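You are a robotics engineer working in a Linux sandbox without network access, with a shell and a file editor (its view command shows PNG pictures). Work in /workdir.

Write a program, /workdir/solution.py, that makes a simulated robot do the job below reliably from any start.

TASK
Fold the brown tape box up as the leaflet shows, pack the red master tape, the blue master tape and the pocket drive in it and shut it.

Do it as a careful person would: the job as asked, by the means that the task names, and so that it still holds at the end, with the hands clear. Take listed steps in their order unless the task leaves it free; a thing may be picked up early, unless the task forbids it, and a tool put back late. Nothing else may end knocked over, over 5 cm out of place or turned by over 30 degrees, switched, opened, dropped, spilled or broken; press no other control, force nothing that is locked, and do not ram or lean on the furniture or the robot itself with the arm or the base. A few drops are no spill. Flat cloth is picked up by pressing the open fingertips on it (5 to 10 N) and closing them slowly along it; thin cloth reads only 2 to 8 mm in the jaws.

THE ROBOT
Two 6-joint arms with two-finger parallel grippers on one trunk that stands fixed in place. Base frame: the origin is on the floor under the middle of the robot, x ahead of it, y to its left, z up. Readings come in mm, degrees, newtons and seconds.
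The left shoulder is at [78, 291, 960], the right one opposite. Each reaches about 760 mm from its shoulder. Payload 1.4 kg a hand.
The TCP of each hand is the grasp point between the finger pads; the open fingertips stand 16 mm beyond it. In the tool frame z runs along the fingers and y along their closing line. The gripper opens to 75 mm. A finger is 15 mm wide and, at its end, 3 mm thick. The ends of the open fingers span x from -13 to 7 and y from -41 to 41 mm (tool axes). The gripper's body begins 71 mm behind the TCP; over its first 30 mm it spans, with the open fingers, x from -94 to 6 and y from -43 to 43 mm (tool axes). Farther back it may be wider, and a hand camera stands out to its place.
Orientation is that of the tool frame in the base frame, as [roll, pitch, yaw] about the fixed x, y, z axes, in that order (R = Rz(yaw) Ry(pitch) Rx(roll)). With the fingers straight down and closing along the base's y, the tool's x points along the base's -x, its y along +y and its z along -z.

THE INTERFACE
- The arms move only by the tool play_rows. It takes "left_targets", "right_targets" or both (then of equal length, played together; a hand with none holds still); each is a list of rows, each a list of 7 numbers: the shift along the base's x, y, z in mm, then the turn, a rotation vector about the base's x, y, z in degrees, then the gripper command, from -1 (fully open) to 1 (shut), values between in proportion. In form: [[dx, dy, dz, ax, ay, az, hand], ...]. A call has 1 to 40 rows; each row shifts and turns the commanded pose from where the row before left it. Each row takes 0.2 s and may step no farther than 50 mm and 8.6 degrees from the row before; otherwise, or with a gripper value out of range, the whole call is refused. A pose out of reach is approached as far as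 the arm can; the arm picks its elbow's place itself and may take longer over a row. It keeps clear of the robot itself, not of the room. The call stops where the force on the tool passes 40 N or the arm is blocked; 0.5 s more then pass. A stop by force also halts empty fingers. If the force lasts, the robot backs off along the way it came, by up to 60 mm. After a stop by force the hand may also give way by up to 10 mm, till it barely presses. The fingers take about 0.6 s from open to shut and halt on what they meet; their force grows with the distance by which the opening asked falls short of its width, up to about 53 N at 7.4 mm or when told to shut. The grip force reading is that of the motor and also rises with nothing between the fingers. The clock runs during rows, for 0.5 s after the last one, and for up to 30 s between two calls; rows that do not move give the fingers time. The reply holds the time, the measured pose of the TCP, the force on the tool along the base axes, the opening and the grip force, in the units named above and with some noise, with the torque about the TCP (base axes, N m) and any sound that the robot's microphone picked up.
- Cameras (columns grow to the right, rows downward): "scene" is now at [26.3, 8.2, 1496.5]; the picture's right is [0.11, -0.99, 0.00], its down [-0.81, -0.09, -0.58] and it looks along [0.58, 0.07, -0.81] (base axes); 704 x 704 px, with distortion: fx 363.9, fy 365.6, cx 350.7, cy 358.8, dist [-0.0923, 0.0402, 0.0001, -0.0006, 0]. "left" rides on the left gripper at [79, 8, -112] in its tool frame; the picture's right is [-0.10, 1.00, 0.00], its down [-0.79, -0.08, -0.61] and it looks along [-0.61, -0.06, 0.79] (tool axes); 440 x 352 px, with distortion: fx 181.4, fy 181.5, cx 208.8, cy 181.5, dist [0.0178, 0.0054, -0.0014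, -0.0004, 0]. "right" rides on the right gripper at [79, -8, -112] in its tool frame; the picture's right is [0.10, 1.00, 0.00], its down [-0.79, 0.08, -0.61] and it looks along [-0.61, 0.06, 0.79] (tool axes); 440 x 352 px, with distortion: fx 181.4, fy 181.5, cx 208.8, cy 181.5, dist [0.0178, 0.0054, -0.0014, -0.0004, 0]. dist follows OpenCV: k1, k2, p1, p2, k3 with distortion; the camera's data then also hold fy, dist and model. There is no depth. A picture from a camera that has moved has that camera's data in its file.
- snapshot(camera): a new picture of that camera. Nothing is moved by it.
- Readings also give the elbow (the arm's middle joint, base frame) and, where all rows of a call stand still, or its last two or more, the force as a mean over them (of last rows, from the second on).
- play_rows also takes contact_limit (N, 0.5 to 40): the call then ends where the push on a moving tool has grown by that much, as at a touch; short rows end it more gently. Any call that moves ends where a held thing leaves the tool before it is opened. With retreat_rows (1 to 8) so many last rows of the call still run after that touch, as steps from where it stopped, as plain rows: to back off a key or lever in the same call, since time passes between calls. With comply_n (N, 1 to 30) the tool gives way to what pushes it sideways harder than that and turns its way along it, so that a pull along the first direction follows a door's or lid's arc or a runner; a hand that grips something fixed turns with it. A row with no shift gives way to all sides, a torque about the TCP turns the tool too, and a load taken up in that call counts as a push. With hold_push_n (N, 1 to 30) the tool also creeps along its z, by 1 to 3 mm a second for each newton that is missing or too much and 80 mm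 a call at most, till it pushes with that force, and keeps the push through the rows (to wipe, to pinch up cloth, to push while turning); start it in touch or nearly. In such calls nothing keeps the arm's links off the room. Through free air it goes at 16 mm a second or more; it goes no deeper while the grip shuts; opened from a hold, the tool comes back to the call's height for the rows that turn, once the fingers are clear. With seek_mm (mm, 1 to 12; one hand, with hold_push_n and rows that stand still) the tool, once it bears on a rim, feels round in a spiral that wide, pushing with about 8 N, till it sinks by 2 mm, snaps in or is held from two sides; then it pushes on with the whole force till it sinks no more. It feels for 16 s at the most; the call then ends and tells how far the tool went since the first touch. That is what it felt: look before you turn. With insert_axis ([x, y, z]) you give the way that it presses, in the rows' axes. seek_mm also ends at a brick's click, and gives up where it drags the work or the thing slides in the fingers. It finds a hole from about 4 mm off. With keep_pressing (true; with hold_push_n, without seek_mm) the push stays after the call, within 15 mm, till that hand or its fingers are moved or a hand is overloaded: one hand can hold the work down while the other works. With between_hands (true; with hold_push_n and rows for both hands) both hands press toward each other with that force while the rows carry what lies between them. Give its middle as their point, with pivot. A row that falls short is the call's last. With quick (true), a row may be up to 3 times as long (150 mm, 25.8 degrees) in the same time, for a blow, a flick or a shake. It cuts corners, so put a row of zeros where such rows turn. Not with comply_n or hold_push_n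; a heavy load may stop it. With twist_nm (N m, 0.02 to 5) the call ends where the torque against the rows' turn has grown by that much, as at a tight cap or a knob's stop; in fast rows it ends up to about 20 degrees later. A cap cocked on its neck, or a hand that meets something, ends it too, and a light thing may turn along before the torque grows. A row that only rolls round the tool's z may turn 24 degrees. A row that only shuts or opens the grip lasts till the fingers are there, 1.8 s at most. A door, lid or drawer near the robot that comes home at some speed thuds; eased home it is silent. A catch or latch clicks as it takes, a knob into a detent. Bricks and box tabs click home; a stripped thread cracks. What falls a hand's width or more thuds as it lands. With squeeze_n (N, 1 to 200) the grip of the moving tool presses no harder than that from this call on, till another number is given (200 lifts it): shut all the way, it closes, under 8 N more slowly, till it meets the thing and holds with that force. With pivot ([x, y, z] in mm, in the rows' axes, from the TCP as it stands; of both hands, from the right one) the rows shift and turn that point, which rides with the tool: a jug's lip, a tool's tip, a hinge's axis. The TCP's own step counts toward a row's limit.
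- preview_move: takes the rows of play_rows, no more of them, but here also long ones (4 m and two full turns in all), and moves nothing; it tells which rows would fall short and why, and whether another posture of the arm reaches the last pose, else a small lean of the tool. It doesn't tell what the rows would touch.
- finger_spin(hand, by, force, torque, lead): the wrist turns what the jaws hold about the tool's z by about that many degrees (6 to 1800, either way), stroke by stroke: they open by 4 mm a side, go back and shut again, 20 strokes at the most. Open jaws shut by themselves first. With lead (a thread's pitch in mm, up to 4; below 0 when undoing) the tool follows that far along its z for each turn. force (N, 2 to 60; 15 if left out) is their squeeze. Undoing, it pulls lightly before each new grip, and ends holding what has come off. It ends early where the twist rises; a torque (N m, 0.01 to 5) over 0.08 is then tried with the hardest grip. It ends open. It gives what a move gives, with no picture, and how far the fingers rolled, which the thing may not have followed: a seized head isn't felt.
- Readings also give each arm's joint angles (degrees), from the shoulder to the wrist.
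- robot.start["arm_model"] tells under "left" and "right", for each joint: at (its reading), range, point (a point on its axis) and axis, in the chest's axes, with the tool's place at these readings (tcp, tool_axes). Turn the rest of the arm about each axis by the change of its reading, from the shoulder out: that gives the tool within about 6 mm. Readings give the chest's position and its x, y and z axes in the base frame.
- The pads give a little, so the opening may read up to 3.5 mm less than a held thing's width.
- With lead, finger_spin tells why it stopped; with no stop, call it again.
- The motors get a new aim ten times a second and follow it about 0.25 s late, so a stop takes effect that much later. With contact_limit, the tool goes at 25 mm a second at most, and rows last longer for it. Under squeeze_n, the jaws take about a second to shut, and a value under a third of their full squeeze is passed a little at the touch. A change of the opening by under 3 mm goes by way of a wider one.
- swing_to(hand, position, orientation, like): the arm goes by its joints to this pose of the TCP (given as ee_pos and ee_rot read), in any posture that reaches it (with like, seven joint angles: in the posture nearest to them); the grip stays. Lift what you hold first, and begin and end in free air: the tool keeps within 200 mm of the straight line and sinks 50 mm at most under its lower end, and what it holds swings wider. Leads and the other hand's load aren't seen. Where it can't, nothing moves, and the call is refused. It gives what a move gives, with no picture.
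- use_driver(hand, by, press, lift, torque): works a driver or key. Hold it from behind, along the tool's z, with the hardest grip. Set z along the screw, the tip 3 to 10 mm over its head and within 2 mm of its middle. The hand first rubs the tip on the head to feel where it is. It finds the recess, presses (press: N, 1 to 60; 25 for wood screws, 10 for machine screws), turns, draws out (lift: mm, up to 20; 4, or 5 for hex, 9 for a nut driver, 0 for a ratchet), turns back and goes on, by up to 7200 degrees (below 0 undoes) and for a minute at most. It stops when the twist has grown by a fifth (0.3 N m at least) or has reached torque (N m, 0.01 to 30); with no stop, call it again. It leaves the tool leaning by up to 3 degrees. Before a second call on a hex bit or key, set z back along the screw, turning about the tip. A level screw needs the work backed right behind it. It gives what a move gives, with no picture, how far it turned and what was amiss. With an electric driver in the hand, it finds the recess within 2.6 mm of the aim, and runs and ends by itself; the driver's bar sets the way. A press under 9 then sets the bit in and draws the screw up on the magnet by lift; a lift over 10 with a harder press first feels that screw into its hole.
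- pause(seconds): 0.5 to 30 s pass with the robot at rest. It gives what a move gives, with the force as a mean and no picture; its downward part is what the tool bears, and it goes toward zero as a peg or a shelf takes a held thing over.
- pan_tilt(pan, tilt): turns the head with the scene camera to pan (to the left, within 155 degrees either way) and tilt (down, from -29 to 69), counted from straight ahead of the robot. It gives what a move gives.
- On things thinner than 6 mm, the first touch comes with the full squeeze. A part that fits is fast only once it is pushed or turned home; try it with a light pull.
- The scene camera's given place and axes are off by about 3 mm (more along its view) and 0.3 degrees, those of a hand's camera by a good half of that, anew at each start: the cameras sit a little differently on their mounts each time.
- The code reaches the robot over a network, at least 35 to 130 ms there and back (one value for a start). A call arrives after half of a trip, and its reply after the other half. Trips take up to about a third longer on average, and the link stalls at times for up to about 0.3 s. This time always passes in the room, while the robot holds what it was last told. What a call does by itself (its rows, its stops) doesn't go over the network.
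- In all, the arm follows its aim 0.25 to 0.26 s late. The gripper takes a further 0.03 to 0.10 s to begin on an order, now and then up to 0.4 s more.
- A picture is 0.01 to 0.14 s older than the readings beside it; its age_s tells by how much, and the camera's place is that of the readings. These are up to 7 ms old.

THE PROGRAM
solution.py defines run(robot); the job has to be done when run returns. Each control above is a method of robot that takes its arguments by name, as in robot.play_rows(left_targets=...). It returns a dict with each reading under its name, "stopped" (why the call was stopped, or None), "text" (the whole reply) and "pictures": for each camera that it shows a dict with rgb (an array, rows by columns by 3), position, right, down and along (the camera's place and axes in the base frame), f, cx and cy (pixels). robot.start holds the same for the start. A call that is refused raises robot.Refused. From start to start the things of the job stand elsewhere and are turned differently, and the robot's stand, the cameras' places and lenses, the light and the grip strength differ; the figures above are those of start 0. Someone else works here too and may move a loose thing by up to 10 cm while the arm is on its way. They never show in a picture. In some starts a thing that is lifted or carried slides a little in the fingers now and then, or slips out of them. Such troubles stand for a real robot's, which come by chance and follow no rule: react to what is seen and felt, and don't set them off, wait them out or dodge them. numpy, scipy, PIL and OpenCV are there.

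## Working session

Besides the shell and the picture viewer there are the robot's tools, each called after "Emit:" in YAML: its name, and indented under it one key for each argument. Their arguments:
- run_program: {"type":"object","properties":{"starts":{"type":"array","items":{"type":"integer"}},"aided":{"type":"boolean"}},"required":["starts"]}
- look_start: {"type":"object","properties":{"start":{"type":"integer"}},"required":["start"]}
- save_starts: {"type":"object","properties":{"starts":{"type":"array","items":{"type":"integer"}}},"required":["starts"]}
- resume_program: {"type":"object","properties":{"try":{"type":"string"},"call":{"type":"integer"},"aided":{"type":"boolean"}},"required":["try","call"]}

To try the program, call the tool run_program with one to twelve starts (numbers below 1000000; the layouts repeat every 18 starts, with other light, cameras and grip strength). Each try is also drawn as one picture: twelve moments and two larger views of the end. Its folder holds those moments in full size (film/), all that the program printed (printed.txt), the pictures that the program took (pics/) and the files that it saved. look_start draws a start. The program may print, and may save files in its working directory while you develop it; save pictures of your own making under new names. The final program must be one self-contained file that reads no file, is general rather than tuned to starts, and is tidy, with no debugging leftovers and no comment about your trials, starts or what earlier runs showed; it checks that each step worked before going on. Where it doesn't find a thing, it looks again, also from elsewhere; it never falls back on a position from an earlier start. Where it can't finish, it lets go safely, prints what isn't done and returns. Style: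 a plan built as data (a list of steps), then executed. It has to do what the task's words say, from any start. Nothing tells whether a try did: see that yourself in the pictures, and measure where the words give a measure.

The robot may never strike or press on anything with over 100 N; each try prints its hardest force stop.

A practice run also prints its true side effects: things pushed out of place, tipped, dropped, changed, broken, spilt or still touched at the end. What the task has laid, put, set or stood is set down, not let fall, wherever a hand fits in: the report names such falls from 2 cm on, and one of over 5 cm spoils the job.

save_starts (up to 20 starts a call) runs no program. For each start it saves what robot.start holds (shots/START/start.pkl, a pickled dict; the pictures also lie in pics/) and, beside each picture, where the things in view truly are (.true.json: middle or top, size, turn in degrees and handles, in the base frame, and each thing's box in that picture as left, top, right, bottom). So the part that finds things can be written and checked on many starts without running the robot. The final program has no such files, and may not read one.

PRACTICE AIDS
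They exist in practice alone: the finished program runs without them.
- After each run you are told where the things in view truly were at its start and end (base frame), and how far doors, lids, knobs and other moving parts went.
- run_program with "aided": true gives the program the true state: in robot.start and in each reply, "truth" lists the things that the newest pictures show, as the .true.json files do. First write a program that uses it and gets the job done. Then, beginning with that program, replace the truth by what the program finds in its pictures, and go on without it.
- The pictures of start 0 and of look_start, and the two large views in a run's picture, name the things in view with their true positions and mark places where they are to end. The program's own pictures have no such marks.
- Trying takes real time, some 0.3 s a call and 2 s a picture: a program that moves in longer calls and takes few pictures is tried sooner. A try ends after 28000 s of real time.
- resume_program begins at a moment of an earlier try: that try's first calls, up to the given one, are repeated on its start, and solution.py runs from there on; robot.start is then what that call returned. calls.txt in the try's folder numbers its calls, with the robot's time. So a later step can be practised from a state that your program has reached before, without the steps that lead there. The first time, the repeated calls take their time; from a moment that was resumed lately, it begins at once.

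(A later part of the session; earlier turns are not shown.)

View /workdir/pics/a.png

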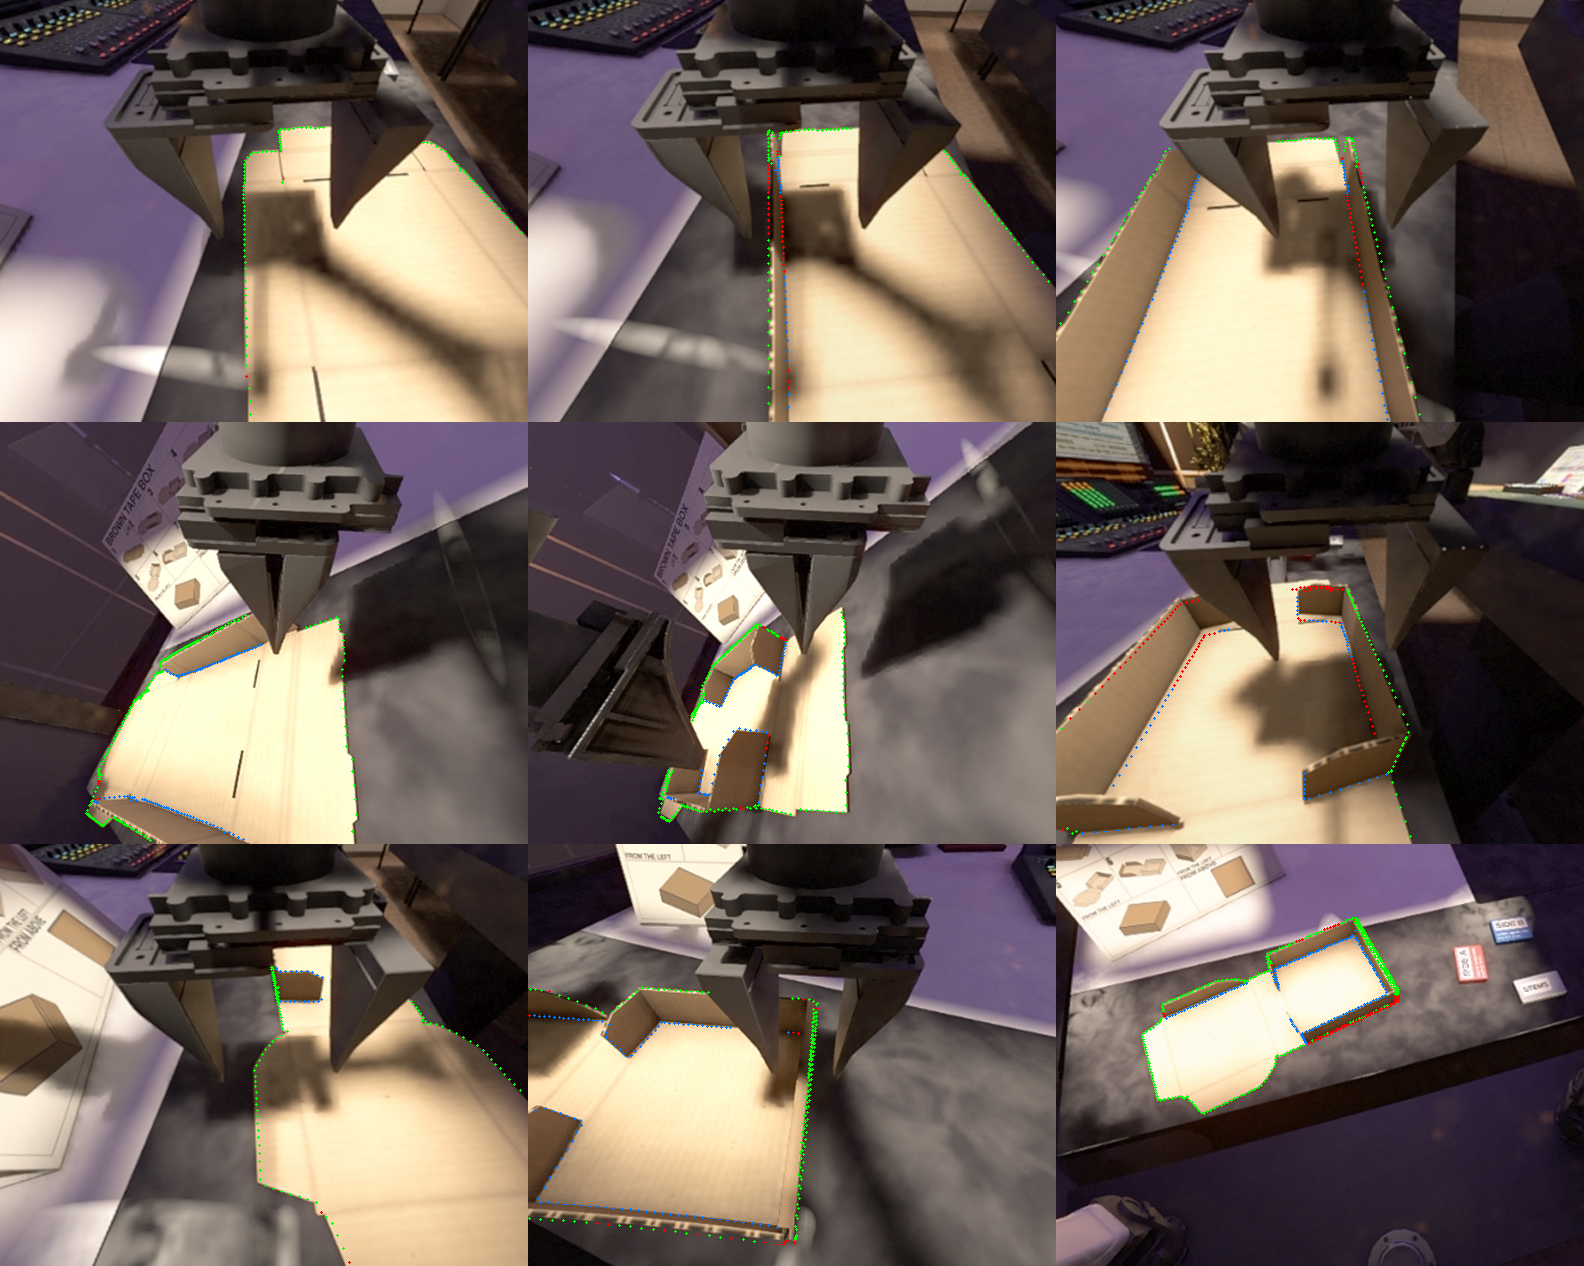

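```bash
cd /workdir; wc -l src/*.py; cat src/p1_core.py src/p2_rig.py
```

```text
  193 src/p1_core.py
  227 src/p2_rig.py
   92 src/p3_box.py
  399 src/p4_eyes.py
  156 src/p5_job.py
  297 src/p6_fold.py
  123 src/p7_items.py
   47 src/p8_lid.py
   51 src/p9_plan.py
   72 src/zz_dev.py
 1657 total
import copy
import re

import numpy as np
import cv2
from scipy.ndimage import map_coordinates
from scipy.spatial import ConvexHull
from scipy.spatial.transform import Rotation

X, Y, Z = np.eye(3)
HANDS = ("left", "right")


def vec(*values):
    return np.array(values, float)


def unit(v):
    v = np.asarray(v, float)
    return v / (np.linalg.norm(v) + 1e-12)


def turn(rotvec):
    """Rotation matrix of a rotation vector in degrees."""
    return cv2.Rodrigues(np.radians(np.asarray(rotvec, float)))[0]


def turn_of(matrix):
    """Rotation vector, in degrees, of a rotation matrix."""
    return Rotation.from_matrix(matrix).as_rotvec(degrees=True)


def rx(a):
    return turn(X * a)


def ry(a):
    return turn(Y * a)


def rz(a):
    return turn(Z * a)


def sind(a):
    return np.sin(np.radians(a))


def cosd(a):
    return np.cos(np.radians(a))


def atan2d(y, x):
    return np.degrees(np.arctan2(y, x))


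def wrap(a, period=360.0):
    return (a + period / 2) % period - period / 2


DOWN = np.diag([-1.0, 1.0, -1.0])


# ---------------------------------------------------------------- arm kinematics

SHOULDER_OUT, UPPER_ARM, FOREARM, ELBOW_BEND, WRIST = 20.0, 264.0, 252.2, 13.76, 74.0
TCP_FROM_WRIST = vec(44.0, 0, 166.3)
JOINT_LOW = vec(-100, -60, 24, -84.5, 6, -114.5)
JOINT_HIGH = vec(100, 112, 168, 84.5, 174, 114.5)


def side_of(hand):
    return 1.0 if hand == "left" else -1.0


def shoulder(hand):
    return vec(60, 300 * side_of(hand), 960)


def forward(hand, q):
    """TCP, tool axes, and a point and the axis of each joint."""
    s = side_of(hand)
    plane = rz(-s * q[0])
    p2 = shoulder(hand) + plane @ X * SHOULDER_OUT
    along = lambda a: plane @ vec(sind(a), 0, cosd(a))
    p3 = p2 + UPPER_ARM * along(q[1])
    p4 = p3 + FOREARM * along(q[1] + q[2] - ELBOW_BEND)
    pitch = q[1] + q[2] + q[3]
    p5 = p4 + WRIST * along(pitch)
    wrist = plane @ ry(pitch)
    R = wrist @ rx(s * (90 - q[4])) @ rz(-s * q[5])
    axes = [-s * Z, plane @ Y, plane @ Y, plane @ Y, -s * wrist @ X, -s * R @ Z]
    return p5 + R @ TCP_FROM_WRIST, R, np.array([shoulder(hand), p2, p3, p4, p5, p5]), np.array(axes)


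def inverse(hand, p, R):
    """Joint angles for a pose, and by how much (mm or degrees) the pose is beyond the limits."""
    s = side_of(hand)
    w = p - R @ TCP_FROM_WRIST - shoulder(hand)
    azimuth = atan2d(w[1], w[0])
    local = rz(-azimuth) @ R
    pitch = atan2d(local[0, 2], local[2, 2]) % 360
    lean = -np.degrees(np.arcsin(np.clip(local[1, 2], -1, 1)))
    roll = atan2d(local[1, 0], local[1, 1])
    r = np.hypot(w[0], w[1]) - SHOULDER_OUT - WRIST * sind(pitch)
    h = w[2] - WRIST * cosd(pitch)
    d = np.hypot(r, h)
    bend = np.degrees(np.arccos(np.clip((d * d - UPPER_ARM ** 2 - FOREARM ** 2) / (2 * UPPER_ARM * FOREARM), -1, 1)))
    q2 = atan2d(r, h) - atan2d(FOREARM * sind(bend), UPPER_ARM + FOREARM * cosd(bend))
    q3 = bend + ELBOW_BEND
    q = vec(-s * azimuth, q2, q3, wrap(pitch - q2 - q3), 90 - s * lean, -s * roll)
    excess = max(np.max(JOINT_LOW - q), np.max(q - JOINT_HIGH)) + max(0.0, d - UPPER_ARM - FOREARM)
    return q, excess


def nearest_joints(hand, p, R, point):
    """Joint angles that put a point of the tool at p; its orientation gives way at the limits."""
    q, excess = inverse(hand, p - R @ point, R)
    if excess <= 0:
        return q
    q = np.clip(q, JOINT_LOW, JOINT_HIGH)
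    for _ in range(25):
        tcp, now, at, axes = forward(hand, q)
        here = tcp + now @ point
        error = np.r_[p - here, 0.25 * turn_of(R @ now.T)]
        J = np.vstack([np.radians(np.cross(axes, here - at)).T, 0.25 * axes.T])
        free = np.ones(6, bool)
        for _ in range(3):
            step = np.linalg.solve((J * free).T @ (J * free) + 0.02 * np.eye(6), (J * free).T @ error)
            free &= ~(((q <= JOINT_LOW) & (step < 0)) | ((q >= JOINT_HIGH) & (step > 0)))
        step *= free * min(1.0, 10 / (np.abs(step).max() + 1e-9))
        q = np.clip(q + step, JOINT_LOW, JOINT_HIGH)
        if np.abs(step).max() < 0.02:
            break
    return q


def weight_torques(hand, q):
    """Torque of the arm's own weight, in N m, about its three pitch joints."""
    tcp, R, at, axes = forward(hand, q)
    centres = np.array([(at[1] + at[2]) / 2, (at[2] + at[3]) / 2, at[4], tcp + R @ vec(-40, 0, -100)])
    weights = 9.81e-3 * vec(1.2, 0.9, 0.7, 0.9)
    outward = np.cross(axes[1], Z)
    return vec(*[weights[j:] @ ((centres[j:] - at[j + 1]) @ outward) for j in range(3)])


def bent(hand, q, errors):
    """True joint angles for read ones; errors holds six offsets and three compliances."""
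    sag = np.zeros(6)
    sag[1:4] = errors[6:9] * weight_torques(hand, q)
    return q + errors[:6] + sag


def true_pose(hand, q, errors):
    tcp, R, _, _ = forward(hand, bent(hand, q, errors))
    return tcp + errors[9:12], R


def joints_for(hand, p, R, point, errors):
    """Read joint angles at which a point of the tool is truly at p."""
    q = np.clip(inverse(hand, p - R @ point, R)[0], JOINT_LOW, JOINT_HIGH)
    for _ in range(2):
        tcp, axes, _, _ = forward(hand, q)
        true_tcp, true_axes = true_pose(hand, q, errors)
        shift = true_tcp + true_axes @ point - tcp - axes @ point
        q = nearest_joints(hand, p - shift, axes @ true_axes.T @ R, point)
    return q


class Frame:
    """An origin and axes in the base frame."""

    def __init__(self, origin, axes):
        self.origin, self.axes = np.asarray(origin, float), axes

    def at(self, x, y, z=0.0):
        return self.origin + self.axes @ vec(x, y, z)

    def local(self, points):
        return (points - self.origin) @ self.axes

    def world(self, points):
        return points @ self.axes.T + self.origin

    def seen_from(self, other):
        return Frame(other.local(self.origin), other.axes.T @ self.axes)

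    def nudged(self, change):
        """Shifted and turned along its own axes."""
        return Frame(self.at(*change[:3]), self.axes @ turn(change[3:6]))

    def child(self, x, y, yaw):
        return Frame(self.at(x, y), self.axes @ rz(yaw))


# ---------------------------------------------------------------- moving the arms

TABLE = 750.0
OPEN = 75.0
TIP = vec(0, 0, 16)
COMPLIANCE = vec(0.72, 0.72, 0.72, 5.7, 5.7, 5.7)       # degrees per N m
STICTION = vec(0.22, 0.33, 0.33, 0.22, 0.28, 0.3)       # degrees that a joint trails its order
FARTHEST = 108.0                                        # mm that an order may lie beyond the hand
NEAREST = 239.0                                         # the least x to which a low hand is ordered
PARKED = {"left": vec(190, 440, 990), "right": vec(190, -440, 990)}


class Trouble(Exception):
    """A step did not go as planned."""


class Stopped(Trouble):
    """A move ended early; the hands have let go and backed off."""


def fingertip(side, opening):
    """The inner edge of one fingertip in the tool frame; side is the sign of its y."""
    return vec(0, side * opening / 2, 16)


class Goal:
    """Where a point of the tool is to be, the opening ordered, and the forces to exert.

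    The joints are soft, so a force is exerted by ordering them beyond the pose by what it bends them.
    loads lists pairs of a point of the tool and a force along the base axes.
    """

    def __init__(self, place, axes, opening, point=TIP, loads=(), pace=25.0, rows=1):
        self.place, self.axes, self.opening, self.point = np.asarray(place, float), axes, opening, point
        self.force = sum((np.asarray(f, float) for _, f in loads), np.zeros(3))
        self.torque = sum((np.cross(axes @ (at - point), f) for at, f in loads), np.zeros(3))
        self.pace, self.rows = pace, rows

    def but(self, **changes):
        other = copy.copy(self)
        other.__dict__.update(changes)
        return other

    def about(self, point):
        """The same goal, told for another point of the tool."""
        shift = self.axes @ (point - self.point)
        return self.but(place=self.place + shift, point=point, torque=self.torque - np.cross(shift, self.force))

    def eased(self, rows=3):
        return self.but(force=np.zeros(3), torque=np.zeros(3), rows=rows)

    def toward(self, other, share):
        mixed = {name: getattr(self, name) + share * (getattr(other, name) - getattr(self, name))
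                 for name in ("place", "opening", "point", "force", "torque")}
        return other.but(axes=turn(share * turn_of(other.axes @ self.axes.T)) @ self.axes, **mixed)


def bending(hand, q, goal):
    """By how much a goal's loads bend the joints at the angles q."""
    tcp, R, at, axes = forward(hand, q)
    bend = COMPLIANCE * (np.cross(axes, tcp + R @ goal.point - at) @ goal.force + axes @ goal.torque) / 1000
    return bend * min(1.0, FARTHEST / (np.linalg.norm(forward(hand, q + bend)[0] - tcp) + 1e-9))


class Rig:
    """Moves the hands to true poses, given the errors of the arms' readings."""

    def __init__(self, robot):
        self.robot = robot
        self.reading, self.carrying, self.clicks = robot.start, False, 0
        self.errors = {hand: np.zeros(12) for hand in HANDS}
        self.ordered, self.wanted, self.drift, self.goal = {}, {}, {}, {}
        for hand in HANDS:
            self.restart(hand, min(OPEN, self.width(hand)))

    def restart(self, hand, opening):
        """Takes the measured pose for the ordered one."""
        self.ordered[hand] = self.wanted[hand] = self.joints(hand)
        self.drift[hand] = np.zeros(6)
        self.goal[hand] = Goal(self.where(hand), self.pose(hand)[1], opening)

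    def joints(self, hand):
        return np.array(self.reading[hand + "_joint angles"])[[0, 1, 3, 4, 5, 6]]

    def width(self, hand):
        return self.reading[hand + "_grip_width"]

    def laden(self, hand):
        return self.carrying and hand == "right"

    def force(self, hand):
        return np.array(self.reading[hand + "_contact_force"])

    def pose(self, hand):
        return true_pose(hand, self.joints(hand), self.errors[hand])

    def where(self, hand, point=TIP):
        tcp, axes = self.pose(hand)
        return tcp + axes @ point

    def joints_at(self, hand, goal):
        return joints_for(hand, goal.place, goal.axes, goal.point, self.errors[hand])

    def reaches(self, hand, goal, elbow=0.0):
        """Whether the arm can take a goal's pose with room left in its joints, and more of it in the elbow."""
        q = self.joints_at(hand, goal)
        return bool(np.all(q > JOINT_LOW + 1) and np.all(q < JOINT_HIGH - 1) and q[2] > JOINT_LOW[2] + elbow)

    def exerts(self, hand, goal):
        """Whether the arm can also be ordered as far beyond a goal as its loads ask, clear of the robot's body."""
        q = self.joints_at(hand, goal)
        order = q + bending(hand, q, goal)
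        return (self.reaches(hand, goal, 10) and bool(np.all(order > JOINT_LOW - 2) and np.all(order < JOINT_HIGH + 2))
                and forward(hand, order)[0][0] > NEAREST)

    def order_for(self, hand, goal):
        """The joint angles to order for a goal, allowing for its loads and for friction."""
        q = self.joints_at(hand, goal)
        self.drift[hand] = np.clip(self.drift[hand] + (q - self.wanted[hand]) / 0.6, -1, 1)
        self.wanted[hand] = q
        return np.clip(q + bending(hand, q, goal) + STICTION * self.drift[hand], JOINT_LOW - 0.3, JOINT_HIGH + 0.3)

    def line(self, hand, goals):
        """Goals, one a row, along straight lines through the given ones."""
        steps, last = [], self.goal[hand]
        for goal in goals:
            if np.abs(goal.point - last.point)[[0, 2]].max() > 0.1:
                last = last.about(goal.point)
            turned = np.linalg.norm(turn_of(goal.axes @ last.axes.T))
            moved = np.linalg.norm(goal.place - last.place)
            count = int(np.ceil(max(goal.rows, moved / goal.pace, turned / min(7.0, goal.pace / 2.5)) - 1e-6))
            steps += [last.toward(goal, i / count) for i in range(1, count + 1)]
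            last = goal
        return steps

    def swing(self, hand, goal, height):
        """Goals that rise to a height over the table, turn the wrist the way that it can, and sink to a goal."""
        start = self.goal[hand].eased(1).about(goal.point)
        ends = [g.but(place=vec(*g.place[:2], max(g.place[2], TABLE + height)), pace=40.0) for g in (start, goal)]
        first, last = (self.joints_at(hand, g) for g in ends)
        count = int(np.ceil(max(1, np.linalg.norm(ends[1].place - ends[0].place) / 40, np.abs(last - first)[3:].max() / 7)))
        across = [ends[0].toward(ends[1], i / count).but(
            axes=true_pose(hand, first + (last - first) * i / count, self.errors[hand])[1], pace=45.0, rows=1)
            for i in range(1, count + 1)]
        return ends[:1] * int(ends[0].place[2] > start.place[2] + 1) + across + [goal]

    def rows_for(self, steps):
        """The rows that take the hands through their steps together, and the step that each row belongs to."""
        rows, owners = {hand: [] for hand in steps}, []
        for i in range(max(map(len, steps.values()))):
            orders, parts = {}, 1
            for hand in steps:
                self.goal[hand] = steps[hand][min(i, len(steps[hand]) - 1)]
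                orders[hand] = self.order_for(hand, self.goal[hand])
                (a, A), (b, B) = (forward(hand, q)[:2] for q in (self.ordered[hand], orders[hand]))
                parts = max(parts, int(np.ceil(max(np.linalg.norm(b - a) / 48, np.linalg.norm(turn_of(B @ A.T)) / 8.3))))
            for hand in steps:
                poses = [forward(hand, q)[:2] for q in np.linspace(self.ordered[hand], orders[hand], parts + 1)]
                grip = float(np.clip(1 - 2 * self.goal[hand].opening / OPEN, -1, 1))
                rows[hand] += [[*map(float, b - a), *map(float, turn_of(B @ A.T)), grip]
                               for (a, A), (b, B) in zip(poses, poses[1:])]
                self.ordered[hand] = orders[hand]
            owners += [i] * parts
        return rows, owners

    def play(self, steps, squeeze):
        """Plays steps; after an early end it gives the reason and the steps that are left."""
        rows, owners = self.rows_for(steps)
        options = {} if squeeze is None else {"squeeze_n": squeeze}
        for i in range(0, len(owners), 40):
            self.reading = self.robot.play_rows(**{hand + "_targets": r[i:i + 40] for hand, r in rows.items()}, **options)
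            self.clicks += str(self.reading.get("heard")).count("click")
            for key, why in self.reading.items():
                if why and (key == "stopped" or "reach" in key):
                    self.ordered = {hand: self.joints(hand) for hand in HANDS}
                    row = re.search(r"row (\d+)", str(why))
                    reached = owners[min(i + int(row[1]) - 1, len(owners) - 1)] if row else 0
                    return str(why), {hand: steps.get(hand, [])[reached:] or [self.goal[hand]] for hand in HANDS}
        return None, None

    def move(self, squeeze=None, **ways):
        """Takes the hands through their lists of goals, together. Card that leaves the jaws is no reason to stop."""
        steps = {hand: self.line(hand, goals) for hand, goals in ways.items()}
        for _ in range(4):
            why, steps = self.play(steps, squeeze)
            if not why:
                return
            if self.carrying or "left the tool" not in why:
                break
            say('  (left the tool)')  # DEV
        self.back_off()
        raise Stopped("a move was stopped: " + why)

    def back_off(self):
        """Lets go of the box, draws the hands back along their fingers and orders their poses anew."""
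        for hand in HANDS:
            if self.where(hand)[2] < TABLE + 62:
                opening = 0 if self.laden(hand) else OPEN if self.width(hand) > 20 else 26
                here = self.goal[hand] = Goal(self.where(hand), self.pose(hand)[1], opening)
                back = here.but(place=here.place + 66 * unit(Z - 2 * here.axes[:, 2]), pace=14.0)
                self.play({hand: self.line(hand, [here.but(rows=3), back, back.but(rows=2)])}, 200)
        for hand in HANDS:
            q = np.clip(self.joints(hand), JOINT_LOW + 3, JOINT_HIGH - 3)
            tcp, axes, _, _ = forward(hand, q)
            tcp = vec(max(tcp[0], NEAREST + 6), tcp[1], tcp[2] + 8)
            try:
                self.reading = self.robot.swing_to(hand=hand, position=tcp.tolist(), like=np.insert(q, 2, 0).tolist(),
                                                   orientation=Rotation.from_matrix(axes).as_euler("xyz", degrees=True).tolist())
                q = inverse(hand, tcp, axes)[0]
            except self.robot.Refused:
                q = self.ordered[hand]
            self.restart(hand, self.goal[hand].opening)
            self.ordered[hand] = q

    def go(self, hand, *goals, squeeze=None):
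        self.move(squeeze, **{hand: goals})

    def travel(self, height=90.0, **goals):
        self.move(200, **{hand: self.swing(hand, goal, height) for hand, goal in goals.items()})

    def wait(self, seconds):
        self.reading = self.robot.pause(seconds=seconds)

    def park(self, *hands):
        self.travel(130.0, **{hand: Goal(PARKED[hand], DOWN, OPEN) for hand in hands})
```

```bash
cd /workdir; cat src/p5_job.py
```

```text
# ---------------------------------------------------------------- what is known of the scene

class Job:
    """The robot, and where the box and the things are."""

    def __init__(self, robot):
        self.rig = Rig(robot)
        self.eyes = Eyes(self.rig)
        self.items, self.packed, self.desk_edge = {}, [], None

    @property
    def box(self):
        return self.eyes.box

    def overview(self, guesses=({},)):
        """Finds the box with the head's camera, the hands out of the way."""
        self.rig.park(*HANDS)
        for amount in (0.3, 1.0):
            view = self.eyes.take("scene")
            self.eyes.doubt(amount, "scene")
            found = self.eyes.locate(view, guesses)
            check(self, view, found, guesses, 'overview')  # DEV
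            if found:
                return view
        raise Trouble("the box is not to be seen")

    def find_items(self):
        """Finds the things that are not yet packed."""
        names = [name for name in ITEMS if name not in self.packed]
        view = self.overview()
        for name, (_, pose) in self.eyes.match(view, names, vec(500, -170), 380, 2.5, np.arange(0, 180, 6.0)).items():
            score, self.items[name] = self.eyes.refine(view, name, pose)
            check_item(self, view, name, score, self.items[name])  # DEV
            if score < 0.3:
                raise Trouble("the %s is not to be seen" % name)

    def look(self, camera, guesses=({},)):
        """Brings the box's pose and the arm's errors up to date with a camera's picture."""
        view = self.eyes.take(camera)
        for amount in (0.2, 1.0):
            self.eyes.doubt(amount, camera)
            found = self.eyes.fit(view, guesses)
            check(self, view, found, guesses)  # DEV
            if found:
                return
        raise Trouble("the box is not where it was")

    def approach(self, hand, aim, guesses=({},), height=75.0, cameras=None):
        """Takes a hand to the goal that aim gives, and looks, until the box is seen where it was taken to be."""
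        for _ in range(3):
            goal = aim()
            self.rig.travel(height, **{hand: goal})
            for camera in cameras or [hand]:
                self.look(camera, guesses)
            if np.linalg.norm(aim().place - goal.place) < 15:
                return
        raise Trouble("the box does not keep still")

    def station(self, purpose):
        """The pose of the box at which the hands reach what they have to, with the box well on the desk."""
        edge = self.desk_edge
        near = max(310, edge + 16)
        return vec(*{"far side": (max(395, edge + 60), 140, 18),
                     "near side": (near + 80, 130, 22),
                     "walls": (max(402, edge + 60), 128, 12 if edge < 175 else 6 if edge < 275 else 0),
                     "far wing": (max(388, edge + 80), 20, 8),
                     "near wing": (near + 138, 5, 12),
                     "flap": (max(410, edge + 90), 10, 4),
                     "packing": (max(400, edge + 70), 15, 0)}[purpose])


def survey(job):
    """Finds the desk, the box and the things, and learns the arms' errors from the hands' views of the blank."""
    job.desk_edge = job.eyes.desk_edge(job.overview())
    say('desk', job.desk_edge)  # DEV
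    for height, spin in ((140, 0), (100, 80)):
        job.rig.travel(**{hand: Goal(vec(340, y, TABLE + height), rz(-side_of(hand) * spin) @ DOWN, OPEN)
                          for hand, y in (("left", 230), ("right", -70))})
        for hand in HANDS:
            job.look(hand)
    job.find_items()


# ---------------------------------------------------------------- pressing and sliding

def press_down(goal, force):
    """Sinks gently from above a goal and builds up a push."""
    return [goal.but(place=goal.place + 12 * Z, pace=16.0), goal.but(pace=6.0), goal.but(force=-force * Z, rows=4)]


def lift_off(rig, hand, height=30.0):
    goal = rig.goal[hand].eased()
    rig.go(hand, goal, goal.but(place=goal.place + 8 * Z, rows=1), goal.but(place=goal.place + height * Z, rows=1, pace=25.0))


def slide(rig, hand, path, push, grip):
    """Presses the fingertips on a flat thing and drags it along; grip is the share of the push that friction takes."""
    shift = path[-1].place - path[0].place
    pulling = [goal.but(force=push * (grip * shift / (np.linalg.norm(shift) + 5) - Z), pace=12.0) for goal in path]
    rig.go(hand, *press_down(path[0], push))
    tell(JOB, hand, 'pressed', Frame(vec(0, 0, TABLE), np.eye(3)))  # DEV
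    rig.go(hand, pulling[0].but(rows=2), *pulling[1:], pulling[-1].but(rows=2))
    tell(JOB, hand, 'slid', Frame(vec(0, 0, TABLE), np.eye(3)))  # DEV
    rig.go(hand, path[-1].but(place=vec(*rig.where(hand)[:2], path[-1].place[2]), force=-push * Z, rows=2))
    lift_off(rig, hand)


def hold_down(job, hand, y, push, lean):
    """Presses the shut fingertips on the box, the hand leaning away from the other one."""
    goal = lambda height: Goal(job.box.at(0, y, height), job.box.axes @ rx(-side_of(hand) * lean) @ DOWN, 0)
    job.approach(hand, lambda: goal(70))
    job.rig.go(hand, *press_down(goal(1), push))


def bring_box(job, purpose, good=lambda: False):
    """Slides the box toward its pose for a purpose until it is there or otherwise lies well."""
    pose = job.station(purpose)
    for _ in range(6):
        if good() or np.all(np.abs(job.eyes.pose - pose) < (9, 14, 3.5)):
            return
        shift_box(job, pose)
        say('  moved', REC.angles())  # DEV
    raise Trouble("the box would not slide into place")


def shift_box(job, pose):
    """Slides the box to a pose, by a standing wall or else by pressing the open fingertips on it."""
    rig, eyes = job.rig, job.eyes

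    def way(grip):
        _, x, y, z, spin, opening = grip
        start = eyes.pose
        count = int(max(2, np.linalg.norm(pose[:2] - start[:2]) / 40, abs(pose[2] - start[2]) / 6))
        return [Goal(frame.at(x, y, z), frame.axes @ rz(spin) @ DOWN, opening, pace=16.0)
                for frame in map(on_table, np.linspace(start, pose, count + 1))]
    grips = [(hand, 0, -94, 30, 0, 0) for hand in HANDS[::-1] if eyes.angle("inner wall") > 75]
    grips += [(hand, side * 92, y, 30, spin, 0) for side, name in ((1, "far side"), (-1, "near side")) if eyes.angle(name) > 70
              for hand in HANDS for y in (30, 0, 55, -40) for spin in (-90, 90)]
    grips += [("left", x, y, 1, 0, 70) for x in (0, -40, 40) for y in (40, 0, 190, 260)]
    grip = next((grip for grip in grips if all(rig.reaches(grip[0], goal, 8) and goal.place[0] > 255 for goal in way(grip))), None)
    if grip is None:
        raise Trouble("the box is out of reach")
    hand, opening = grip[0], max(40, grip[-1])
    over = lambda goal: goal.but(place=vec(*goal.place[:2], TABLE + 75), opening=opening)
    job.approach(hand, lambda: over(way(grip)[0]))
    path = way(grip)
    rig.go(hand, over(path[0]))
    if grip[-1]:
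        slide(rig, hand, path, 11.0, 0.5)
    else:
        rig.go(hand, path[0].but(opening=opening), path[0], path[0].but(rows=3), *path[1:], path[-1].but(rows=2))
        rig.go(hand, path[-1].but(opening=opening, rows=2), over(path[-1]))
    eyes.moved(pose, 8.0)
    job.overview()
```

```bash
cd /workdir; cat src/p6_fold.py
```

```text
# ---------------------------------------------------------------- folding panels up

PUSH, SEAT, STEEP = 20.0, 13.0, 52.0
PINCHES = {"far side": ((91.5, 10, 0), 51.5, -90), "near side": ((-91.5, -10, 180), 51.5, -90),
           "far wing": ((86.5, 255, 0), 43.5, -90), "near wing": ((-86.5, 255, 180), 43.5, -90),
           "flap": ((-20, 331, 90), 40.0, 0)}


class Pinch:
    """Folds a panel with one hand: one fingertip presses the card inside the crease, the other takes the panel's edge."""

    def __init__(self, job, crease):
        self.job, self.rig, self.hand, self.crease = job, job.rig, "left", crease
        self.spot, self.span, self.spin = PINCHES[crease]

    def goal(self, inset, tilt, width, order, push=0.0, inward=0.0, outer=0.0, height=0.0, box=None, **timing):
        """The inner fingertip stands inset from the crease; the hand leans inward by tilt."""
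        box = box or self.job.box
        frame, upright = box.child(*self.spot), box.axes @ rz(self.spin) @ DOWN
        out, along = frame.axes[:, 0], frame.axes[:, 1]
        tips = [fingertip(side * np.sign(upright[:, 1] @ out), width) for side in (-1, 1)]
        return Goal(frame.at(-inset, 0, height), turn(-tilt * along) @ upright, order, tips[0],
                    [(tips[0], -push * Z - inward * out), (tips[1], -outer * Z)], **timing)

    def lookout(self, angle):
        """From where the hand's camera tells best how steep the panel stands."""
        return self.goal(15 if angle < STEEP else 60, 0, OPEN, OPEN, height=72)

    def lean(self, box):
        """How far the hand can lean in a stroke with the box at a place; 0 if it cannot work there."""
        can = lambda inset, tilt, width, push: self.rig.exerts(self.hand, self.goal(inset, tilt, width, width, push, box=box))
        if not all(can(inset, -3, OPEN, push) for inset in (19, 50) for push in (0, PUSH)):
            return 0.0
        return next((tilt for tilt in np.arange(53, 26, -2.0) if can(21, tilt, 50, 12)), 0.0)

    def well_placed(self):
        job, station = self.job, self.job.station(self.crease)
        on_desk = job.box.child(*self.spot).origin[0] > job.desk_edge + 4
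        return on_desk and abs(job.eyes.pose[2] - station[2]) < 20 and self.lean(job.box) >= max(27, self.lean(on_table(station)) - 6)

    def width_for(self, inset, bend, tilt):
        """The opening at which the outer finger holds the panel at an angle, by its edge or, farther on, by its face."""
        if bend <= 90 + tilt:
            return self.span * cosd(bend - tilt) + inset * cosd(tilt) + 1.5 * sind(bend - 2 * tilt)
        return (inset * sind(bend) + 1.5 * cosd(bend) + 1.5) / sind(bend - tilt)

    def stroke(self, angle, final):
        """Bends a panel on from the angle at which it stands; gives the angles at which it may stand afterwards."""
        inset = min(self.span + 1, OPEN - 5 - self.span * cosd(angle) - 7 * np.clip((angle - 15) / 30, 0, 1))
        seat, tilt = self.goal(inset, -3, OPEN, OPEN), self.lean(self.job.box)
        self.rig.go(self.hand, seat.but(place=seat.place + 72 * Z), seat.but(place=seat.place + 9 * Z, pace=16.0), seat.but(pace=5.0),
                    self.goal(inset, -3, OPEN, OPEN, SEAT, outer=4.0 * (angle < 8), rows=3), squeeze=200)
        if angle < STEEP:
            outcomes = self.lift(angle, inset, tilt)
        else:
            tilt = min(tilt, 35.0)
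            outcomes = self.press_over(angle, inset, tilt, final)
        self.leave(inset, tilt)
        return outcomes

    def lift(self, angle, inset, tilt):
        """Squeezes a low panel's edge lightly and raises it by leaning the hand; the jaws follow it as it comes up."""
        rig, hand, way = self.rig, self.hand, []
        order = max(6.0, self.width_for(inset, 148, tilt))
        shut = self.goal(inset, -3, inset + self.span * cosd(angle), order, SEAT, 1, 3.0 * (angle < 8))
        rig.goal[hand] = rig.goal[hand].but(opening=order)
        rig.go(hand, shut.but(rows=3), shut.but(rows=1), squeeze=11)
        w0 = rig.width(hand)  # DEV
        for lean in np.linspace(-3, tilt, 2 + int(tilt / 8)):
            bend = lean + np.degrees(np.arcsin(min(0.96, sind(angle) + inset / self.span * sind(lean))))
            way.append(self.goal(inset, lean, self.width_for(inset, bend, lean), order, np.interp(lean, (10, 40), (18, 12)), 1, pace=9.0))
        rig.go(hand, way[0].but(rows=2), *way[1:], way[-1].but(rows=3), squeeze=12 if angle < 10 else 10)
        held = rig.width(hand) > order + 6
        if held or angle > 20:
            rig.go(hand, way[-1].but(rows=10))
        say('  lift from %.0f tilt %.0f: w %.0f>%.0f' % (angle, tilt, w0, rig.width(hand)), REC.angles())  # DEV
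        if rig.width(hand) > order + 6:
            bend = tilt + max(10, np.degrees(np.arccos(min(1, (rig.width(hand) + 4) / self.span))))
            return 0.6 * (bend - 13) + vec(0, -8, 8)
        return vec(angle + 4, angle + 14, 72) if angle > 15 else vec(angle + 4, angle + 14)

    def press_over(self, angle, inset, tilt, final):
        """Pushes a steep panel far over with the outer finger and holds it there for a while."""
        rig, hand, way = self.rig, self.hand, []
        for bend in np.r_[np.linspace(angle + 10, 75 + tilt, 5), np.linspace(90 + tilt, final, 4)]:
            lean = np.clip(bend - 65, 0, tilt)
            width = min(OPEN, self.width_for(inset, bend, lean))
            way.append(self.goal(inset, lean, width, width - 1, PUSH, 3, pace=12.0))
        rig.go(hand, *way, way[-1].but(rows=24))
        say('  over from %.0f w %.0f/%.0f' % (angle, rig.width(hand), way[-1].opening), REC.angles())  # DEV
        return vec(max(angle, 82), angle, 95)

    def leave(self, inset, tilt):
        """Opens the jaws as the hand comes upright, so that the panel springs back freely."""
        width = self.rig.width(self.hand)
        self.rig.goal[self.hand] = self.goal(inset, tilt, width, width, -0.8 * self.rig.goal[self.hand].force[2])
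        self.rig.go(self.hand, self.goal(inset, tilt / 2, OPEN, OPEN, 6.0, rows=4, pace=16.0),
                    self.goal(inset, 0, OPEN, OPEN, rows=2, pace=16.0), self.goal(inset, -3, OPEN, OPEN, height=9),
                    self.goal(inset, -3, OPEN, OPEN, height=72), squeeze=200)


def fold_panel(job, crease, target, final):
    """Bends a panel over, stroke by stroke and in the end to final degrees, until it stays at an angle when let go."""
    pinch, eyes = Pinch(job, crease), job.eyes
    outcomes, full_strokes = [max(0.0, eyes.angle(crease))], 0
    for _ in range(24):
        bring_box(job, crease, pinch.well_placed)
        job.approach(pinch.hand, lambda: pinch.lookout(outcomes[0]), [{crease: angle} for angle in outcomes], cameras=("scene", pinch.hand))
        angle = max(0.0, eyes.angle(crease))
        if angle >= target - 3 * max(0, full_strokes - 1):
            return
        outcomes = [angle]
        if pinch.lean(job.box):
            try:
                outcomes = pinch.stroke(angle, final + 4 * min(2, full_strokes))
                full_strokes += angle >= STEEP
            except Stopped as error:
                say('  stopped', str(error)[20:70], REC.angles())  # DEV
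                outcomes = np.arange(angle, 90, 12.0)
            eyes.moved()
    raise Trouble("the %s does not stay up" % crease)


def fold_ears(job):
    bring_box(job, "walls")
    hold_down(job, "right", -190, 12, 42)
    for end, which in ((1, "back"), (-1, "front")):
        for side, where in ((1, "far"), (-1, "near")):
            fold_ear(job, "%s %s ear" % (where, which), side, end)
    lift_off(job.rig, "right", 50)


def fold_ear(job, crease, side, end, target=146.0):
    """Grips an ear and turns it round its crease; side and end are the signs of its x and y."""
    rig, hand = job.rig, "left"
    sense, arm = side * end, 46.0 if side > 0 else 28.0

    def goal(angle, opening, height=28.0):
        place = vec(side * 92, end * 93.5, height) + rz(sense * angle) @ Y * end * arm
        return Goal(job.box.at(*place), job.box.axes @ rz(sense * (angle - 90)) @ DOWN, opening, pace=16.0)
    start = job.eyes.angle(crease) - 4
    if start > 60:
        return
    first = next((angle for angle in np.arange(start, 90, 3.0) if rig.reaches(hand, goal(angle, 0))), None)
    if first is None:
        raise Trouble("the %s is out of reach" % crease)
    wide = min(OPEN, 36 + first - start)
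    job.approach(hand, lambda: goal(first, wide, 72))
    rig.go(hand, goal(first, wide, 72), goal(first, wide))
    rig.go(hand, goal(first, 0).but(rows=3), *[goal(angle, 0) for angle in np.linspace(first, target, 15)], goal(target, 0).but(rows=14))
    say('  ear %.0f' % first, rig.width(hand), REC.angles())  # DEV
    rig.go(hand, *[goal(angle, 0) for angle in np.linspace(target, 88, 5)[1:]], goal(84, 26).but(rows=2), goal(84, 26, 72).but(pace=25.0))
    job.eyes.folded(crease, 83, 5.0)
    job.eyes.moved(spread=2.0)


# ---------------------------------------------------------------- the front wall

FLEX = 0.3      # mm that a fingertip gives way for each newton, unseen by the readings


def follow(job, hand, goals, gain=0.15, most=8.0, sideways=1.0):
    """Goes through goals one call at a time and adds force where the hand lags behind."""
    rig, extra = job.rig, np.zeros(3)
    for goal in goals:
        for _ in range(3):
            rig.go(hand, goal.but(force=goal.force + extra))
            lag = (goal.place + FLEX * (goal.force + extra) - rig.where(hand, goal.point)) * vec(sideways, sideways, 1)
            tell(job, hand, 'f%s' % (job.box.axes.T @ extra)[1:].round())  # DEV
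            extra = np.clip(extra + gain * lag, -most, most)
            if np.linalg.norm(lag) < 7:
                break


FRONT_LOCKED = {"front wall": 90, "wall top": 90, "inner wall": 90, "near front ear": 90, "far front ear": 90}
FRONT_SPRUNG = {"front wall": 50, "wall top": 30, "inner wall": 48}


def fold_front(job):
    """Stands the front wall up and rolls the inner wall down over the ears until its tabs lock."""
    rig, eyes = job.rig, job.eyes
    if eyes.angle("front wall") > 75:
        return
    bring_box(job, "walls")
    flat = eyes.angle("front wall") < 20
    if flat:
        raise_front(job)
    hold_square(job)
    try:
        (stand_front if flat else catch_front)(job)
        roll_front(job)
        rig.go("left", rig.goal["left"].but(opening=OPEN, rows=2), squeeze=200)
        lift_off(rig, "left", 70)
    finally:
        eyes.moved()
        job.overview([FRONT_LOCKED, FRONT_SPRUNG])
    if eyes.angle("front wall") < 75:
        raise Trouble("the inner wall did not lock")


def hold_square(job):
    """One left fingertip holds the base down while the other finger holds the near side upright, as a stop for the front wall."""
    def goal(height, width, push=0.0, **timing):
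        axes = job.box.axes @ rx(-18) @ rz(-90) @ DOWN
        inner = fingertip(np.sign(axes[:, 1] @ job.box.axes[:, 0]), width)
        return Goal(job.box.at(-35, 45, height), axes, width, inner, [(inner, -push * Z)], **timing)
    job.approach("left", lambda: goal(72, OPEN))
    job.rig.go("left", goal(72, OPEN), goal(12, OPEN, pace=16.0), goal(1, OPEN, pace=6.0), goal(1, OPEN, 20, rows=4))
    job.rig.go("left", goal(1, 58, 20, rows=4).but(opening=46), goal(1, 58, 20, rows=3).but(opening=46), squeeze=8)
    tell(job, 'left', 'square')  # DEV


def raise_front(job):
    """The left hand lifts the box by an ear so that the right one gets under the inner wall."""
    rig = job.rig
    grip = lambda height, opening, roll=0: Goal(job.box.at(-64, -95.5, height), job.box.axes @ ry(roll) @ DOWN, opening)
    under = lambda y, z: Goal(job.box.at(-10, y, z), job.box.axes @ rx(52) @ DOWN, 0, pace=16.0)
    job.approach("right", lambda: under(-222, 60))
    job.approach("left", lambda: grip(72, 36))
    rig.move(left=[grip(28, 36), grip(28, 0).but(rows=3), grip(58, 0, 9).but(pace=10.0)], right=[under(-222, 9)])
    tell(job, 'left', 'lifted')  # DEV
    rig.go("right", under(-188, 12).but(pace=9.0))
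    tell(job, 'right', 'under')  # DEV
    rig.go("left", grip(44, 0, 5).but(pace=8.0), grip(44, 30, 5).but(rows=2), grip(84, 30))
    job.eyes.folded("front wall", 4, 5.0)
    job.eyes.moved()


def pushing_front(job, wall, direction, lean, width, force, lever=40.0, slant=0.0):
    """The inner fingertip on the inner wall, which points along direction, with the front wall at the angle wall."""
    along = lambda angle: vec(0, -cosd(angle), sind(angle))
    point = fingertip(1, width + 3)
    place = vec(-10, -97, 1.5) + 51 * along(wall) + 2.5 * along(wall + min(90, 1.5 * (direction - wall))) + lever * along(direction)
    return Goal(job.box.at(*(place - 3 * along(direction + 90))), job.box.axes @ rx(lean) @ DOWN, width, point,
                [(point, force * job.box.axes @ along(direction + 90 + slant))], pace=12.0)


def stand_front(job):
    """Raises the front wall, with the inner wall, from beneath."""
    job.rig.go("right", *[pushing_front(job, angle, angle, lean, width, 3, 38) for angle, lean, width in
                          ((8, 52, 0), (20, 52, 0), (32, 48, 0), (44, 42, 0), (56, 35, 10), (68, 35, 30), (80, 35, 50), (92, 35, 62))])
    tell(job, 'right', 'up')  # DEV
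    follow(job, "right", [pushing_front(job, 90, 115, 30, 62, 6.5, 42), pushing_front(job, 90, 135, 24, 62, 6.5, 42, 10)], sideways=0.5)


def catch_front(job):
    """Pushes a front wall that has sprung back upright again."""
    wall = job.eyes.angle("front wall")
    direction = wall + job.eyes.angle("wall top") + job.eyes.angle("inner wall")
    first = pushing_front(job, wall, direction - 25, 30, 62, 0, 36)
    job.approach("right", lambda: first.but(place=first.place + 30 * Z), height=100.0)
    job.rig.go("right", first)
    follow(job, "right", [pushing_front(job, wall + (90 - wall) * share, direction + (150 - direction) * share, 30 - 10 * share, 62, 6.5, 36)
                          for share in (0.0, 0.35, 0.7, 1.0)], sideways=0.5)


def roll_front(job):
    """Presses the inner wall over and down, then shuts the jaws on both walls."""
    rig, box = job.rig, job.box
    follow(job, "right", [pushing_front(job, 90, direction, lean, width, 7, lever, slant) for direction, lean, width, lever, slant in
                          ((155, 18, 62, 40, 20), (172, 12, 60, 38, 8), (188, 9, 54, 36, -8))], sideways=0.5)

    def closing(width, height, push, lean):
        outer, inner = fingertip(-1, width), fingertip(1, width)
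        return Goal(box.at(-10, -99, height), box.axes @ rx(lean) @ DOWN, width, outer, [(inner, -push * Z), (outer, 2 * box.axes @ Y)], pace=8.0)
    follow(job, "right", [closing(*stage) for stage in ((44, 40, 8, 8), (35, 36, 11, 6), (28, 28, 11, 3), (20, 20, 7, 0))], sideways=0.0)
    shut = closing(9, 18, 0, 0).but(opening=0)
    locked = lambda: DRY or REC.truth['wall top']['now'] > 83 and REC.truth['inner wall']['now'] > 80  # DEV
    rig.go("right", shut.but(rows=3), shut.but(rows=6), squeeze=200)
    tell(job, 'right', 'shut')  # DEV
    def v1():
        for squeeze in (28, 20, 14, 10, 8):
            rig.go("right", shut.but(rows=5), squeeze=squeeze)
            tell(job, 'right', 'sq%d' % squeeze)  # DEV
            if locked(): return
    def v2():
        for push in (16, 24):
            rig.go("right", closing(9, 10, 0, 0).but(opening=0, force=-push * Z, rows=5), squeeze=11)
            tell(job, 'right', 'push%d' % push)  # DEV
            if locked(): return
    def v3():
        for lean in (-6, -12, 6):
            rig.go("right", closing(9, 14, 0, lean).but(opening=0, force=-8 * Z, rows=4), squeeze=24)
            tell(job, 'right', 'lean%d' % lean)  # DEV
            if locked(): return
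    for v in VARIANTS:
        if not locked():
            {1: v1, 2: v2, 3: v3}[v]()
        if not locked():
            rig.go("right", shut.but(rows=5), squeeze=200)
            tell(job, 'right', 'again')  # DEV
    rig.go("right", shut.but(rows=3), squeeze=10)
    loose = shut.eased().about(TIP).but(opening=26)
    rig.go("right", loose, loose.but(place=loose.place + 70 * Z, pace=25.0, rows=1), squeeze=200)
    tell(job, 'right', 'off')  # DEV
```

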